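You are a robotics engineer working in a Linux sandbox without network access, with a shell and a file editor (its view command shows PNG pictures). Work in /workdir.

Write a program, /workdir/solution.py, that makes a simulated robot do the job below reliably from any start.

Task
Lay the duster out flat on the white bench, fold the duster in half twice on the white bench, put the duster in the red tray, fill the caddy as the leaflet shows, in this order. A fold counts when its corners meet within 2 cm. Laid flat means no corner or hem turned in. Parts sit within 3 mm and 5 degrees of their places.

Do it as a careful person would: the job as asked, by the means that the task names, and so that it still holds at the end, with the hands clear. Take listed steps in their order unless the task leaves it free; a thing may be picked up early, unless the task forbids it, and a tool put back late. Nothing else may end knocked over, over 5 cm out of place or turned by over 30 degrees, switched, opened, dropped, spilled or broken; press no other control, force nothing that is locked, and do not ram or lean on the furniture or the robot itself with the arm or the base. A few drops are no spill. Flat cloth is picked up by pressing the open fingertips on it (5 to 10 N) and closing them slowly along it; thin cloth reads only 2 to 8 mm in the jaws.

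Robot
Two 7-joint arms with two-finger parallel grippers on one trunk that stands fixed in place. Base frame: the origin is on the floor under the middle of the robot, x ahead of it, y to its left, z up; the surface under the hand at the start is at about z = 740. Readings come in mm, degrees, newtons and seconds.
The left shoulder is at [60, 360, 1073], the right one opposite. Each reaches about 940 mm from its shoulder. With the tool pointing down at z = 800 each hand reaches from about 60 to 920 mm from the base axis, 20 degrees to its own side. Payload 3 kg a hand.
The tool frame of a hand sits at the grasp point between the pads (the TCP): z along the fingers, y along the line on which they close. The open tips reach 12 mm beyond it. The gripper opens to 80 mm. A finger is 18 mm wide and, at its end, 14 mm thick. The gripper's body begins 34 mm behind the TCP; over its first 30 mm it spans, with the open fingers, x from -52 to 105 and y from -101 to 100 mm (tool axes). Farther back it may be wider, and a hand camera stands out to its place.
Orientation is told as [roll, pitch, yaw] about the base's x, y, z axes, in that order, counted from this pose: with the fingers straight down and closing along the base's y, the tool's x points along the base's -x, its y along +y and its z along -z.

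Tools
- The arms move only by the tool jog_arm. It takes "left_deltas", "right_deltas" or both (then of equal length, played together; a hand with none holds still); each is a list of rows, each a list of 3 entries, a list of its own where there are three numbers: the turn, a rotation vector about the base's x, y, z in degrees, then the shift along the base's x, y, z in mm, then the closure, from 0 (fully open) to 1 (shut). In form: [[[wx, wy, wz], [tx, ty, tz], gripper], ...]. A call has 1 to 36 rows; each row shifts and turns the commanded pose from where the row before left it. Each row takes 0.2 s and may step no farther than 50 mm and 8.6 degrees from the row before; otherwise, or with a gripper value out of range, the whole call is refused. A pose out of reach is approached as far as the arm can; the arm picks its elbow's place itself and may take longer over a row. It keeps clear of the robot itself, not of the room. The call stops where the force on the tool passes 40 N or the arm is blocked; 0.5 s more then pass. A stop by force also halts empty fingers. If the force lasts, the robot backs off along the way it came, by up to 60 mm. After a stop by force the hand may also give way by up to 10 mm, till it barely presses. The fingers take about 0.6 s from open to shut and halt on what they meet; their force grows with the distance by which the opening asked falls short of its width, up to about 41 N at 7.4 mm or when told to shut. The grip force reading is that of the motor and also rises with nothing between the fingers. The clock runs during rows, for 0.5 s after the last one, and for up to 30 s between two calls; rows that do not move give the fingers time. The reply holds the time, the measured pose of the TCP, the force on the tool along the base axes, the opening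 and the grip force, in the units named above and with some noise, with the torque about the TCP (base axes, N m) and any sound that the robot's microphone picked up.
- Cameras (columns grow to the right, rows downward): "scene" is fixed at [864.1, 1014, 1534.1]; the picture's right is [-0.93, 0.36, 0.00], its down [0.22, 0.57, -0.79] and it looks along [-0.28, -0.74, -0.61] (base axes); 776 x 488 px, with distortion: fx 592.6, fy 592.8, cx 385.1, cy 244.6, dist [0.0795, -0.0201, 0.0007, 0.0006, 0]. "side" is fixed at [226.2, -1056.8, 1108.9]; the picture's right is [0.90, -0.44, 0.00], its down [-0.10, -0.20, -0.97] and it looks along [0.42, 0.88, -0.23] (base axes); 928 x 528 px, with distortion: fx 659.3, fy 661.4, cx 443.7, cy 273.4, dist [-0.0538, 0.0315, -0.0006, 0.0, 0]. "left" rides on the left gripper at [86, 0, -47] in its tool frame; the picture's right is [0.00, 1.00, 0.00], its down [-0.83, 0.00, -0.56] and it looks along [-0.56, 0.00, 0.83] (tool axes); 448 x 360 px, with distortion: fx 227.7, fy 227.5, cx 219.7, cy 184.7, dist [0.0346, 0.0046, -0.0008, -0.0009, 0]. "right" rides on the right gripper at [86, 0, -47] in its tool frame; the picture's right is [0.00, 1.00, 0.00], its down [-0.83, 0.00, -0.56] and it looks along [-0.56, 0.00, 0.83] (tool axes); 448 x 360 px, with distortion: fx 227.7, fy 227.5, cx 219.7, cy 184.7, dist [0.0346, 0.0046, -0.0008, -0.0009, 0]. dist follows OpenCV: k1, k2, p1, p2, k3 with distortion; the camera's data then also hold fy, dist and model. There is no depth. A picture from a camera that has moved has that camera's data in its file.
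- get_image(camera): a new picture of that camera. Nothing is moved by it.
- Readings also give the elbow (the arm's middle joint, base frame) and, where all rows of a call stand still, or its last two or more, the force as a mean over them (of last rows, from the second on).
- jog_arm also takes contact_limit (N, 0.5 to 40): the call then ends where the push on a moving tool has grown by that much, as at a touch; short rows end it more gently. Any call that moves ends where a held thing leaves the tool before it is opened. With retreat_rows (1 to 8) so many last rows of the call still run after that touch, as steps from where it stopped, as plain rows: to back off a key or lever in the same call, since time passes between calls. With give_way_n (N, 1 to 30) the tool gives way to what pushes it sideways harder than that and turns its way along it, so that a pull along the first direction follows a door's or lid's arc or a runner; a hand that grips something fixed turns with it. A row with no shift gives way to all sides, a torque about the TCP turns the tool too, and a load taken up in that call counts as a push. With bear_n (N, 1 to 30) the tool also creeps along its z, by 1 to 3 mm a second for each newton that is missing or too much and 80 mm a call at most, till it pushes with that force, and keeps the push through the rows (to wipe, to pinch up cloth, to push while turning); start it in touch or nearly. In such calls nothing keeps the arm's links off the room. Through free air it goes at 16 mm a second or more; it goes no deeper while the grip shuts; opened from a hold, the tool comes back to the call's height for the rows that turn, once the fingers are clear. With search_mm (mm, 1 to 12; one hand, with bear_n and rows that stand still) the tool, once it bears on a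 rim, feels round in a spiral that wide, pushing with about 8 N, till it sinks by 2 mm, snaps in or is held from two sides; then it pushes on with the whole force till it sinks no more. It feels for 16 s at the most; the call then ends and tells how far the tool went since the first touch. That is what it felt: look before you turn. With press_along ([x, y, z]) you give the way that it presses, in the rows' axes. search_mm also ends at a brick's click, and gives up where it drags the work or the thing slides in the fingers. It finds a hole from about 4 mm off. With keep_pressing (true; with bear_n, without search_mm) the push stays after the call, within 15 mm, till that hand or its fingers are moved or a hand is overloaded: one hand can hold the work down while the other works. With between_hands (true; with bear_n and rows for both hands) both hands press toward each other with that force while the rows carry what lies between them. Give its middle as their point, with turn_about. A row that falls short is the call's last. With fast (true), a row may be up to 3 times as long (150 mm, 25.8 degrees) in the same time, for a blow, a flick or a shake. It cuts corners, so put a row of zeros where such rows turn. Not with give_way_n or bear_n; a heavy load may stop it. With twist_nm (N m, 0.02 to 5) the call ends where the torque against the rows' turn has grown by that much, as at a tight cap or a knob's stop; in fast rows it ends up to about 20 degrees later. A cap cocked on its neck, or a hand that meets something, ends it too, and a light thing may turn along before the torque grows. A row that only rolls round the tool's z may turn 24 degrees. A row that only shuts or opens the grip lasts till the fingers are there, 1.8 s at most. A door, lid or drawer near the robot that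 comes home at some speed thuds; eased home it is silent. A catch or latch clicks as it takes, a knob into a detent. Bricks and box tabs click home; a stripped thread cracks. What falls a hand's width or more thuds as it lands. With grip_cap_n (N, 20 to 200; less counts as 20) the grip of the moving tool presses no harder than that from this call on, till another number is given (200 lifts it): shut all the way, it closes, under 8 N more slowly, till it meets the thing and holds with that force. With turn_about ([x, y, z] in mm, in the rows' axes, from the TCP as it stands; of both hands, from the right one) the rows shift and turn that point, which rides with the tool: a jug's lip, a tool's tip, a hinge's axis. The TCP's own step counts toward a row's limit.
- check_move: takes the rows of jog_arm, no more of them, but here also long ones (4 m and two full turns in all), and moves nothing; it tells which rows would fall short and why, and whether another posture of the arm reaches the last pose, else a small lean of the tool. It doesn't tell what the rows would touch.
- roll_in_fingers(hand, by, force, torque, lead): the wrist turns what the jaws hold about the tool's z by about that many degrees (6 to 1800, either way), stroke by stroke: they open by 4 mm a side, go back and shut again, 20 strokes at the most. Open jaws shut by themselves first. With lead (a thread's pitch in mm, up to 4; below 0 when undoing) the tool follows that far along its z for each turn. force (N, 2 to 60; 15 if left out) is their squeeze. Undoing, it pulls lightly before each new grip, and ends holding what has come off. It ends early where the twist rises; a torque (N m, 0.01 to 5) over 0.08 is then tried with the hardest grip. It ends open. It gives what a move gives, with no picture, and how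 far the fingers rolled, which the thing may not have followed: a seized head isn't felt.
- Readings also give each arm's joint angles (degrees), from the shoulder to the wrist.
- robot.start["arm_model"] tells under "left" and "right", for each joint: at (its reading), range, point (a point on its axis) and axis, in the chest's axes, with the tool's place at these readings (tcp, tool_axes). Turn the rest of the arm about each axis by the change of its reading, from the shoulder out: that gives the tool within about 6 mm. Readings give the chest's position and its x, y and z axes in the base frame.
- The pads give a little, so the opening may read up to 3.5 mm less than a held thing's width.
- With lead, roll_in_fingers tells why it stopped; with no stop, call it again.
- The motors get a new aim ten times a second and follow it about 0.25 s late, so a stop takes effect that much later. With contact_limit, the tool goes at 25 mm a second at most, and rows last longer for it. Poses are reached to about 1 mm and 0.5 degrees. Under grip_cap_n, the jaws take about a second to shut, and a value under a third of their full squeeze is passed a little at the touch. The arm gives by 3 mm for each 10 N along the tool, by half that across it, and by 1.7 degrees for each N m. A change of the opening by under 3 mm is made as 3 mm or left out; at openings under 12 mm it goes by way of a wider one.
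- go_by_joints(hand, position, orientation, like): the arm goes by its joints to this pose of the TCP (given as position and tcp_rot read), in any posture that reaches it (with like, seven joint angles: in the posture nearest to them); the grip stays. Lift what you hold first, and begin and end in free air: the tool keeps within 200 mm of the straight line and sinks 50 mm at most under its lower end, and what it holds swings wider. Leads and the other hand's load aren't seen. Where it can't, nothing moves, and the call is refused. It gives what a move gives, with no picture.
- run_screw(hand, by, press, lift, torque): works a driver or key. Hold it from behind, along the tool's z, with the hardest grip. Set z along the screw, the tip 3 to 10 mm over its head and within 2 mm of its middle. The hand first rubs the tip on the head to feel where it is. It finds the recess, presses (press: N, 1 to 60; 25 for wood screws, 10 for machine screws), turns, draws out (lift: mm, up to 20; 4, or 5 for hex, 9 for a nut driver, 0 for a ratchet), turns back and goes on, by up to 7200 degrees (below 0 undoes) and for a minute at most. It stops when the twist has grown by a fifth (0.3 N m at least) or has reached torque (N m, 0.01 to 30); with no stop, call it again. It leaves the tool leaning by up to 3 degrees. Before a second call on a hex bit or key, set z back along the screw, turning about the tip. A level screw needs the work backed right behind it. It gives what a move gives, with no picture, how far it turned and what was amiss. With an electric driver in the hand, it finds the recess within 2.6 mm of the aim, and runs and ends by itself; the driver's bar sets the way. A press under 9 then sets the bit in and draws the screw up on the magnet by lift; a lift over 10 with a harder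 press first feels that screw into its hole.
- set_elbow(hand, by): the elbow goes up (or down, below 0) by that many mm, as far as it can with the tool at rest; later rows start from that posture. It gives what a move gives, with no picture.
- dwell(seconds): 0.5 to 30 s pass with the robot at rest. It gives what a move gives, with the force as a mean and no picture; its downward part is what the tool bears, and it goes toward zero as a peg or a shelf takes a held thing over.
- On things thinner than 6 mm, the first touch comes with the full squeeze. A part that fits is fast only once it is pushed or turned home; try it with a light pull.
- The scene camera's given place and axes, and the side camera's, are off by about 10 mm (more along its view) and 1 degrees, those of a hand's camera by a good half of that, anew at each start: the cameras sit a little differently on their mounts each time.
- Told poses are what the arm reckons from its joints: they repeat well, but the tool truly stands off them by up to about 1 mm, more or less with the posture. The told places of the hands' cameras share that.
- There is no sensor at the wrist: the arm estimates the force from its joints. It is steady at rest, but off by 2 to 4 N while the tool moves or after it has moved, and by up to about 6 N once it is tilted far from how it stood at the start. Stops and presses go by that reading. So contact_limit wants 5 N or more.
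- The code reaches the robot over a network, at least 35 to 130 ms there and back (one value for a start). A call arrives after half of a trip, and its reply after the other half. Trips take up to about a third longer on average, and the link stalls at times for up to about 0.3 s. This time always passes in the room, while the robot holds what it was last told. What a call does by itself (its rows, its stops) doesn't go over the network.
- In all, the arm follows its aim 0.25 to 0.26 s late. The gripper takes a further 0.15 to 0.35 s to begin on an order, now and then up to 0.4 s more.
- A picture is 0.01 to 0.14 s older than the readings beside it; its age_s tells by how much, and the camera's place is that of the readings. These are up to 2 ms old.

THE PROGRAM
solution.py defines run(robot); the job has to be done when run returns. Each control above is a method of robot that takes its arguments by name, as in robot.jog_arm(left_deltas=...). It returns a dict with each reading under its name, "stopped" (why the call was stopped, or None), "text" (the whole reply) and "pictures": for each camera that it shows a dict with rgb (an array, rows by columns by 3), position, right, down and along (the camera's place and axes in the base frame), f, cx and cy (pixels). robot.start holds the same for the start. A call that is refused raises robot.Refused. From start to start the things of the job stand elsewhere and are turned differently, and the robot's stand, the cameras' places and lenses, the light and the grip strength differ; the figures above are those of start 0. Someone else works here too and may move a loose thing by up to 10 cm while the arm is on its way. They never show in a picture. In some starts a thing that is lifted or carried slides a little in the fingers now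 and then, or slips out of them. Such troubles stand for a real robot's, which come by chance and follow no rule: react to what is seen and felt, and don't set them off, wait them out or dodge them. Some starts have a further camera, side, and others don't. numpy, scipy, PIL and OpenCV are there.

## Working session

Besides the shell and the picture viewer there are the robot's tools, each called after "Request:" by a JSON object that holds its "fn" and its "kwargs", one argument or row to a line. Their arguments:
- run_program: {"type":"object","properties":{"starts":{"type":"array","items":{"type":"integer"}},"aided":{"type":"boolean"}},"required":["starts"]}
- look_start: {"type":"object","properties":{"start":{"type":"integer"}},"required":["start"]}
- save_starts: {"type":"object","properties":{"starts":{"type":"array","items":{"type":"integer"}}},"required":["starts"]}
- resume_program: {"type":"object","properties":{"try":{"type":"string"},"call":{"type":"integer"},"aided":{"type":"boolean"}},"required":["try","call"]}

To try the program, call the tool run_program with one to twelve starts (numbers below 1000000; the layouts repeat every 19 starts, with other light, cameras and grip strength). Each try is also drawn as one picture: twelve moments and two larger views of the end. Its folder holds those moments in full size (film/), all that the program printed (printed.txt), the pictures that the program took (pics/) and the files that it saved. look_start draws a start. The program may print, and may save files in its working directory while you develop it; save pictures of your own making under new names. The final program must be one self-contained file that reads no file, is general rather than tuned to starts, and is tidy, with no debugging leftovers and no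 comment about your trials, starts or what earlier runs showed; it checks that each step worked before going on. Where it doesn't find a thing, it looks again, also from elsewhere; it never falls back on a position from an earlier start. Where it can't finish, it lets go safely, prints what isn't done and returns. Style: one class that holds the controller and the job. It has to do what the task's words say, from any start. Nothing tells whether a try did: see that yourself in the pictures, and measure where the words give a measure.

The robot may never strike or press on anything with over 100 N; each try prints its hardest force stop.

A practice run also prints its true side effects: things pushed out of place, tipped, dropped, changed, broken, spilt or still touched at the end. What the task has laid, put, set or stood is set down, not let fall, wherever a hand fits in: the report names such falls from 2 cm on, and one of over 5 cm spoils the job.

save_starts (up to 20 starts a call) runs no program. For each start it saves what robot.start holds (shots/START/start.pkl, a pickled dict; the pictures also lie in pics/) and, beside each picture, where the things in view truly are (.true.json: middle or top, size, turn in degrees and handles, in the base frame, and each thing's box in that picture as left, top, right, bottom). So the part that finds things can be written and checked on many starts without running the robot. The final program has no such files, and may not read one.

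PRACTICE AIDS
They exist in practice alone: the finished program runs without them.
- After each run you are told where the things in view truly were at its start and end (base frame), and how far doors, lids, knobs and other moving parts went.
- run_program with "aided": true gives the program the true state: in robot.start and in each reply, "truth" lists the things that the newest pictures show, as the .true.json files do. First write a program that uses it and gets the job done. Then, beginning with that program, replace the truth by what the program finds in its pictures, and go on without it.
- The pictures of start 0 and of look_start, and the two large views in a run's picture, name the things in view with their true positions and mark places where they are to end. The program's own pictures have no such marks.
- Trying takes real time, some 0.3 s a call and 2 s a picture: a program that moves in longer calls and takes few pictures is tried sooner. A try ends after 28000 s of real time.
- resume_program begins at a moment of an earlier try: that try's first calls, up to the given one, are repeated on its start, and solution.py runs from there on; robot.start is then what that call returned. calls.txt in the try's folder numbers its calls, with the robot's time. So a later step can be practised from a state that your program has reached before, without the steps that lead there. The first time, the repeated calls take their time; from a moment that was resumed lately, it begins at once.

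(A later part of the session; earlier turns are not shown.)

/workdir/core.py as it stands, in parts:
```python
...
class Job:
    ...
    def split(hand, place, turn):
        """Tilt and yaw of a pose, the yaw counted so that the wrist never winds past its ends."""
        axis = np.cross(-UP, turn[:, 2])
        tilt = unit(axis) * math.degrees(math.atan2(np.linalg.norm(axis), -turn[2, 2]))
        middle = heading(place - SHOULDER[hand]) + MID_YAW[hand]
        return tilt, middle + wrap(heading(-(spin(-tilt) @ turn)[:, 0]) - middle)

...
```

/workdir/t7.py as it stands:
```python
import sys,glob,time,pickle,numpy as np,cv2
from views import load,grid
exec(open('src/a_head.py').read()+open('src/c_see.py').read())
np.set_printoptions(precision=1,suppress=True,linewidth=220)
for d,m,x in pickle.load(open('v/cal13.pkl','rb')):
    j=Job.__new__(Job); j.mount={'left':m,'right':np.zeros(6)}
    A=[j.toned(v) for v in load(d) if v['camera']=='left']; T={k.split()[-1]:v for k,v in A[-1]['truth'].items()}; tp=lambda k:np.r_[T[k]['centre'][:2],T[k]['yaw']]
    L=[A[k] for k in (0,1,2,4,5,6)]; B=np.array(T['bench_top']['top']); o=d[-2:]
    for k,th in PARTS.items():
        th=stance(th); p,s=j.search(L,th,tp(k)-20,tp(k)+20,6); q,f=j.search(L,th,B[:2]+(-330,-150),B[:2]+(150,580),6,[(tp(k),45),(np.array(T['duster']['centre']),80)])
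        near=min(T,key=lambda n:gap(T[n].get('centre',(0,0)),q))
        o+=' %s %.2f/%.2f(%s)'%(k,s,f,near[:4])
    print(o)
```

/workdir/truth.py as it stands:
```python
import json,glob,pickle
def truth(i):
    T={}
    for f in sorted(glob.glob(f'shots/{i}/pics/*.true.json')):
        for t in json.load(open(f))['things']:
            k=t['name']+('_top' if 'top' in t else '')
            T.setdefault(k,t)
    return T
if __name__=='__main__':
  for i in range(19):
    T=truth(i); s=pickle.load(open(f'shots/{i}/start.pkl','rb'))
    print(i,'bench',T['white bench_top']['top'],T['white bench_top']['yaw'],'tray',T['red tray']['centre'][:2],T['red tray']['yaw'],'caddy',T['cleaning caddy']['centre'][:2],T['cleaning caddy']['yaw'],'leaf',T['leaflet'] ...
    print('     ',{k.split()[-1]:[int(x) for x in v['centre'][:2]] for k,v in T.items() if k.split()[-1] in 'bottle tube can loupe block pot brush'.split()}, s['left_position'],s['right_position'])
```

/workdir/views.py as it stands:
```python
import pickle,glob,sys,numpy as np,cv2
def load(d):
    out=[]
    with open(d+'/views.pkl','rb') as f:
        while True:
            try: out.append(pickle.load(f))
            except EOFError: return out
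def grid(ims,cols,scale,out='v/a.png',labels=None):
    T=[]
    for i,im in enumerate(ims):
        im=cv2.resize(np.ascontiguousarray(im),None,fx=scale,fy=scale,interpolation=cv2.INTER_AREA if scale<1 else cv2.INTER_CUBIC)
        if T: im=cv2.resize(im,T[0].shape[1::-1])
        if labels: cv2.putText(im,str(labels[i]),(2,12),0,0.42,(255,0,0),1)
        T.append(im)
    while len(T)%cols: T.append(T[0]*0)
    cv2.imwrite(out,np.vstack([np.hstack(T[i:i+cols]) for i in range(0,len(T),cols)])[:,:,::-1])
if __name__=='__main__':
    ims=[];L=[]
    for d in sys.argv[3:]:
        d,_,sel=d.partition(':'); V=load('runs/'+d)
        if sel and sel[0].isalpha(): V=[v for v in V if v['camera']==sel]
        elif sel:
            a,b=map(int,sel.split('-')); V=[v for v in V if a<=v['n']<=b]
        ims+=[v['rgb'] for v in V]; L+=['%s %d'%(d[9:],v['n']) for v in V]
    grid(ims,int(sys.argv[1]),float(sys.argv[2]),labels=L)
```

```bash
cd /workdir; python3 - <<'E'
from truth import truth
import pickle
for i in range(19):
    T=truth(i); g=lambda k:[int(x) for x in T[k]['centre'][:2]]+[int(T[k].get('yaw',0))] if k in T else None
    print(i,'B',[int(x) for x in T['white bench_top']['top'][:2]],'cad',g('cleaning caddy'),'leaf',g('leaflet'),'dust',g('duster')[:2],' '.join('%s%s'%(k.split()[-1][:3],[int(x) for x in v['centre'][:2]]) for k,v in T.items() if k.split()[-1] in 'bottle tube can loupe block pot brush'.split()).replace(', ',','))
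E
```

```text
0 B [648, 50] cad [621, 270, -176] leaf [854, 342, -87] dust [550, -4] bot[447,396] tub[419,326] can[482,592] lou[414,464] blo[525,416] pot[448,218] bru[355,509]
1 B [698, -50] cad [615, 269, 142] leaf [860, 168, -90] dust [618, -84] bot[440,329] tub[372,362] can[422,74] lou[432,415] blo[587,87] pot[399,484] bru[522,475]
2 B [648, -50] cad [627, 150, -177] leaf [866, 223, -90] dust [625, -122] bot[479,39] tub[410,399] can[435,150] lou[435,295] blo[541,294] pot[480,481] bru[360,384]
3 B [698, -50] cad [662, 286, -173] leaf None dust [673, -46] bot[450,202] tub[423,260] can[561,433] lou[428,-21] blo[476,505] pot[444,399] bru[573,63]
4 B [648, 50] cad [615, 296, 35] leaf None dust [583, -17] bot[328,433] tub[339,507] can[431,587] lou[403,330] blo[401,247] pot[445,458] bru[536,133]
5 B [748, -50] cad [704, 179, 116] leaf [953, 213, -98] dust [614, -78] bot[466,270] tub[494,371] can[554,224] lou[516,74] blo[478,438] pot[601,347] bru[539,133]
6 B [698, 0] cad [701, 246, 70] leaf None dust [617, -48] bot[502,254] tub[438,487] can[570,231] lou[408,149] blo[434,304] pot[507,113] bru[496,439]
7 B [648, -50] cad [595, 293, 95] leaf [809, 313, -91] dust [589, -24] bot[500,473] tub[451,308] can[332,104] lou[445,389] blo[427,66] pot[493,70] bru[440,205]
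8 B [748, 50] cad [729, 270, 75] leaf None dust [676, 35] bot[626,464] tub[537,111] can[494,430] lou[531,255] blo[595,558] pot[707,508] bru[563,491]
9 B [598, -50] cad [528, 171, 105] leaf [780, 196, -89] dust [452, -127] bot[351,209] tub[381,494] can[332,322] lou[395,305] blo[563,401] pot[388,53] bru[477,453]
10 B [748, -50] cad [720, 296, 38] leaf None dust [624, -121] bot[424,51] tub[543,407] can[493,125] lou[443,259] blo[518,330] pot[640,71] bru[708,56]
11 B [698, 0] cad [706, 382, 72] leaf None dust [617, -5] bot[485,178] tub[462,60] can[551,440] lou[571,275] blo[684,214] pot[469,431] bru[451,275]
12 B [698, 50] cad [692, 369, -61] leaf None dust [670, 71] bot[384,392] tub[554,440] can[542,288] lou[551,186] blo[401,565] pot[457,496] bru[424,233]
13 B [698, 0] cad [687, 360, -128] leaf None dust [653, 4] bot[385,302] tub[496,564] can[603,117] lou[453,428] blo[527,83] pot[495,359] bru[507,269]
14 B [698, 50] cad [620, 453, 106] leaf [835, 369, -92] dust [607, -3] bot[478,474] tub[490,606] can[523,145] lou[450,317] blo[518,225] pot[440,192] bru[653,139]
15 B [698, -50] cad [685, 331, -168] leaf None dust [581, -89] bot[634,122] tub[456,105] can[500,257] lou[473,355] blo[400,366] pot[403,201] bru[653,202]
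16 B [698, 0] cad [584, 216, -98] leaf [819, 330, -87] dust [564, -25] bot[543,504] tub[454,303] can[436,405] lou[656,380] blo[457,531] pot[588,391] bru[465,228]
17 B [598, -50] cad [583, 359, -18] leaf [833, 282, -91] dust [489, -39] bot[295,4] tub[302,119] can[524,51] lou[514,118] blo[630,114] pot[447,201] bru[417,80]
18 B [748, -50] cad [682, 345, -65] leaf None dust [638, -7] bot[502,349] tub[463,261] can[541,229] lou[551,128] blo[646,156] pot[484,61] bru[451,141]
```

View /workdir/v/a.png

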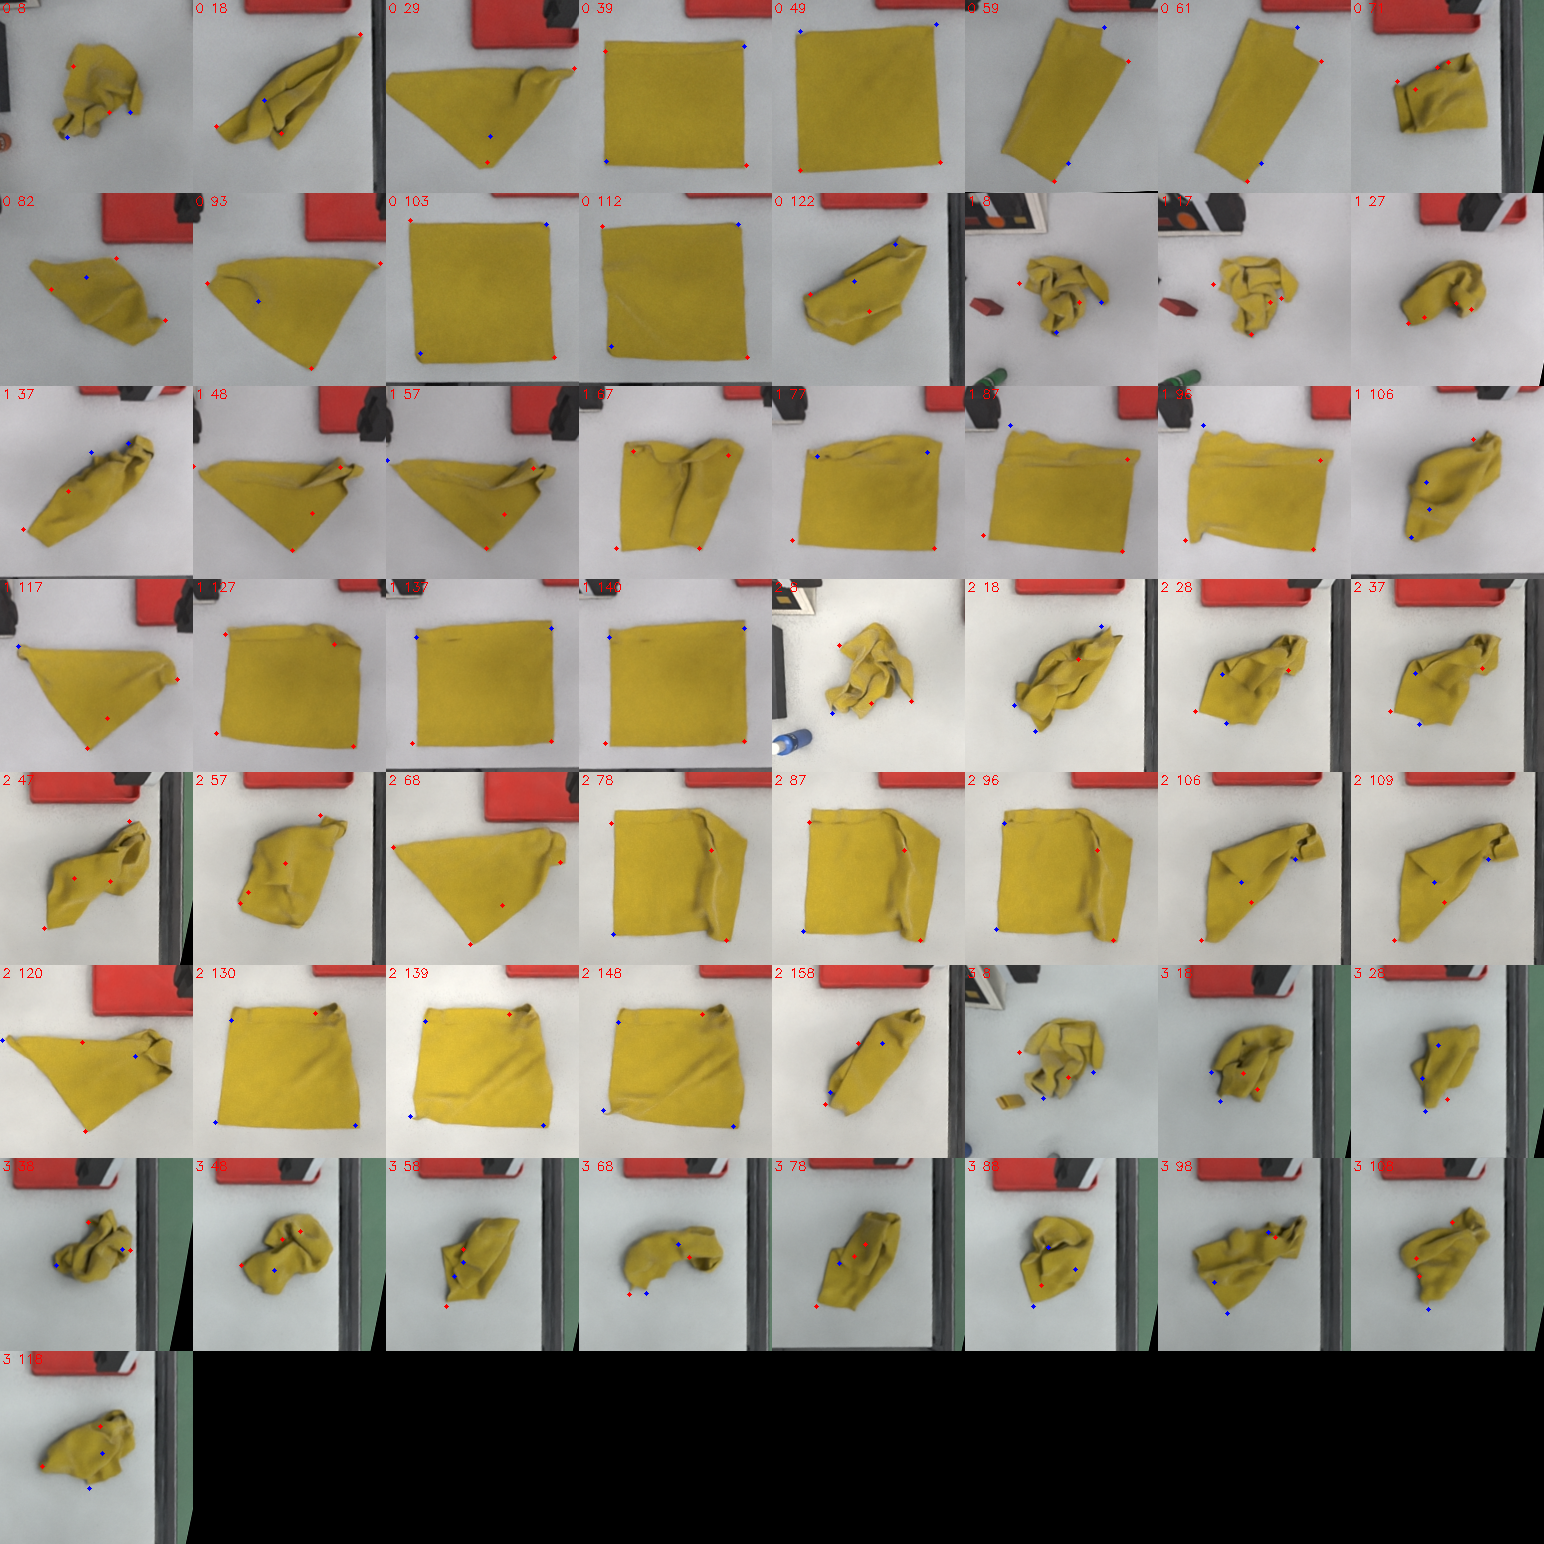

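```bash
cd /workdir; grep -c "left the tool" runs/01[02]*/log.txt | grep -v ":0"; grep -h -B2 -A1 "left the tool" runs/012*/log.txt | cut -c1-200 | head -30; head -c 1500 runs/012_start0/calls.txt; python3 t7.py
```

```text
runs/010_start18/log.txt:1
runs/010_start9/log.txt:1
runs/012_start4/log.txt:2
runs/012_start7/log.txt:2
[ 39 103.8| 363] TRUE look [[629, -13, 741], [734, -271, 741], [415, -309, 741], [638, -307, 744]] top 775.0 open 0.46
[ 39 103.8| 363] DO T area 0.43 8.0 22.0 [[644.0, -64.0], [477.0, -305.0]]
[ 42 118.2| 407] STOP stopped in row 4 (left hand): the held thing left the tool; the commanded pose is now the measured o
[ 43 119.5| 415] pinched {'left': 2.5, 'right': 3.4}
--
[ 60 163.4| 606] DO H area 0.60 8.0 8.0 [[399.0, -301.0], [665.0, -321.0]]
[ 64 174.9| 636] pinched {'left': 2.5, 'right': 4.7}
[ 66 181.3| 668] STOP stopped in row 9 (left hand): the held thing left the tool; the commanded pose is now the measured o
[ 70 188.1| 687] TRUE look [[168, -498, 22], [263, -226, 6], [364, -171, 22], [145, -361, 27]] top 48.0 open 0.36
--
[ 29  77.5| 242] TRUE look [[696, -130, 743], [519, -386, 758], [651, -551, 767], [455, -361, 743]] top 774.0 open 0.52
[ 29  77.5| 242] DO H area 0.49 8.0 8.0 [[461.0, -364.0], [658.0, -559.0]]
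[ 33  87.2| 264] STOP stopped in row 1 (left hand): the held thing left the tool; the commanded pose is now the measured o
[ 33  87.2| 264] pinched {'left': 0.6, 'right': 2.0}
--
[ 79 216.4| 734] TRUE look [[648, -132, 746], [730, -398, 743], [419, -499, 741], [658, -396, 748]] top 763.0 open 0.46
[ 79 216.4| 734] DO T area 0.42 8.0 22.0 [[647.0, -183.0], [540.0, -437.0]]
[ 82 224.2| 754] STOP stopped in row 4 (right hand): the held thing left the tool; the commanded pose is now the measured 
[ 83 225.4| 760] pinched {'left': 5.6, 'right': 3.6}
1 3.2 s jog_arm
2 5.4 s jog_arm
3 6.7 s jog_arm
4 9.9 s jog_arm
5 11.1 s jog_arm
6 12.0 s jog_arm
7 15.8 s jog_arm
8 15.8 s get_image
9 21.9 s jog_arm
10 23.2 s jog_arm
11 25.7 s jog_arm
12 26.5 s jog_arm
13 30.6 s jog_arm
14 34.8 s jog_arm
15 37.0 s jog_arm
16 37.9 s jog_arm
17 42.9 s jog_arm
18 43.0 s get_image
19 47.9 s jog_arm
20 49.3 s jog_arm
21 66.5 s jog_arm
22 67.4 s jog_arm
23 70.6 s jog_arm
24 72.5 s jog_arm
25 78.7 s jog_arm
26 80.4 s jog_arm
27 81.5 s jog_arm
28 85.7 s jog_arm
29 85.7 s get_image
30 89.3 s jog_arm
31 90.6 s jog_arm
32 92.6 s jog_arm
33 93.5 s jog_arm
34 96.5 s jog_arm
35 102.6 s jog_arm
36 104.3 s jog_arm
37 105.3 s jog_arm
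38 109.3 s jog_arm
39 109.3 s get_image
40 113.5 s jog_arm
41 114.9 s jog_arm
42 116.8 s jog_arm
43 117.8 s jog_arm
44 120.1 s jog_arm
45 126.1 s jog_arm
46 127.9 s jog_arm
47 128.8 s jog_arm
48 132.8 s jog_arm
49 132.8 s get_image
50 137.1 s jog_arm
51 138.4 s jog_arm
52 149.4 s jog_arm
53 150.2 s jog_arm
54 154.3 s jog_arm
55 157.7 s jog_arm
56 159.5 s jog_arm
57 160.4 s jog_arm
58 165.8 s jog_arm
59 165.8 s get_image
60 167.2 s jog_arm
61 167.3 s get_image
62 169.9 s jog_arm
63 171.3 s jog_arm
64 173.3 s jog_arm
65 174.1 s jog_arm
66 178.6 s jog_arm
67 182.8 s jog_arm
68 184.8 s jog_arm
69 185.8 s jog_arm
70 190.9 s jog_arm
71 191.0 s get_image
72 197.2 s jog_arm
73 198.5 s jog_arm
74 211.5 s jog_arm
75 212.4 s jog_arm
76 216.1 s jog_arm
77 217.7 s jog_arm
78 224.6 s jog_arm
79 226.4 s jog_arm
80 227.3 s jog_arm
81 231.4 s 19 loupe 0.51/0.14(leaf) can 0.14/0.23(brus) tube 0.47/0.37(bott) bottle 0.54/0.15(tube) brush 0.40/0.42(dust) pot 0.60/0.10(leaf) block 0.75/0.24(leaf)
21 loupe 0.68/0.16(leaf) can 0.44/0.23(brus) tube 0.53/0.11(loup) bottle 0.39/0.34(tube) brush 0.54/0.49(dust) pot 0.25/0.11(leaf) block 0.79/0.20(leaf)
22 loupe 0.56/0.13(leaf) can 0.34/0.15(cadd) tube 0.65/0.29(bott) bottle 0.42/0.28(tube) brush 0.68/0.50(brus) pot 0.61/0.13(leaf) block 0.68/0.23(leaf)
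24 loupe 0.60/0.17(leaf) can 0.38/0.15(cadd) tube 0.56/0.30(bott) bottle 0.43/0.23(tube) brush 0.60/0.50(dust) pot 0.42/0.11(leaf) block 0.64/0.25(leaf)
26 loupe 0.66/0.15(leaf) can 0.31/0.17(loup) tube 0.54/0.23(bott) bottle 0.39/0.21(tube) brush 0.60/0.36(dust) pot 0.66/0.14(leaf) block 0.63/0.21(leaf)
28 loupe 0.69/0.17(leaf) can 0.42/0.14(cadd) tube 0.46/0.30(bott) bottle 0.42/0.24(tube) brush 0.22/0.44(dust) pot 0.70/0.14(leaf) block 0.72/0.27(leaf)
29 loupe 0.68/0.13(leaf) can 0.45/0.13(cadd) tube 0.45/0.20(dust) bottle 0.35/0.10(loup) brush 0.53/0.41(dust) pot 0.65/0.11(leaf) block 0.76/0.15(pot)
31 loupe 0.64/0.13(leaf) can 0.42/0.11(cadd) tube 0.46/0.38(bott) bottle 0.57/0.14(tube) brush 0.53/0.46(dust) pot 0.48/0.11(bloc) block 0.60/0.19(bloc)
33 loupe 0.65/0.14(leaf) can 0.50/0.13(leaf) tube 0.47/0.25(bott) bottle 0.31/0.15(tube) brush 0.61/0.39(can) pot 0.68/0.12(leaf) block 0.74/0.18(leaf)
34 loupe 0.70/0.14(leaf) can 0.54/0.12(brus) tube 0.45/0.17(dust) bottle 0.43/0.06(can) brush 0.52/0.47(dust) pot 0.66/0.10(leaf) block 0.75/0.15(leaf)
36 loupe 0.63/0.15(bloc) can 0.45/0.11(tube) tube 0.48/0.14(loup) bottle 0.44/0.07(tube) brush 0.49/0.38(brus) pot 0.67/0.10(bloc) block 0.70/0.20(bloc)
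37 loupe 0.56/0.16(leaf) can 0.43/0.12(cadd) tube 0.55/0.31(bott) bottle 0.47/0.23(tube) brush 0.52/0.40(loup) pot 0.61/0.15(leaf) block 0.70/0.17(bloc)
```

```bash
cd /workdir; python3 - <<'E'
import cv2,numpy as np
a=cv2.imread('shots/0/pics/000_scene.png'); 
import glob; print(glob.glob('shots/0/pics/*.png'))
from views import load,grid
V=[v for v in load('runs/013_start19') if v['camera']=='left']
ims=[cv2.resize(a[230:470,280:600],(896,672),interpolation=cv2.INTER_CUBIC)[:,:,::-1], cv2.resize(V[7]['rgb'][:336],(896,672),interpolation=cv2.INTER_CUBIC)]
grid(ims,2,0.8)
E
```

```text
['shots/0/pics/000_scene.png', 'shots/0/pics/000_left.png', 'shots/0/pics/000_right.png', 'shots/0/pics/000_side.png']
```

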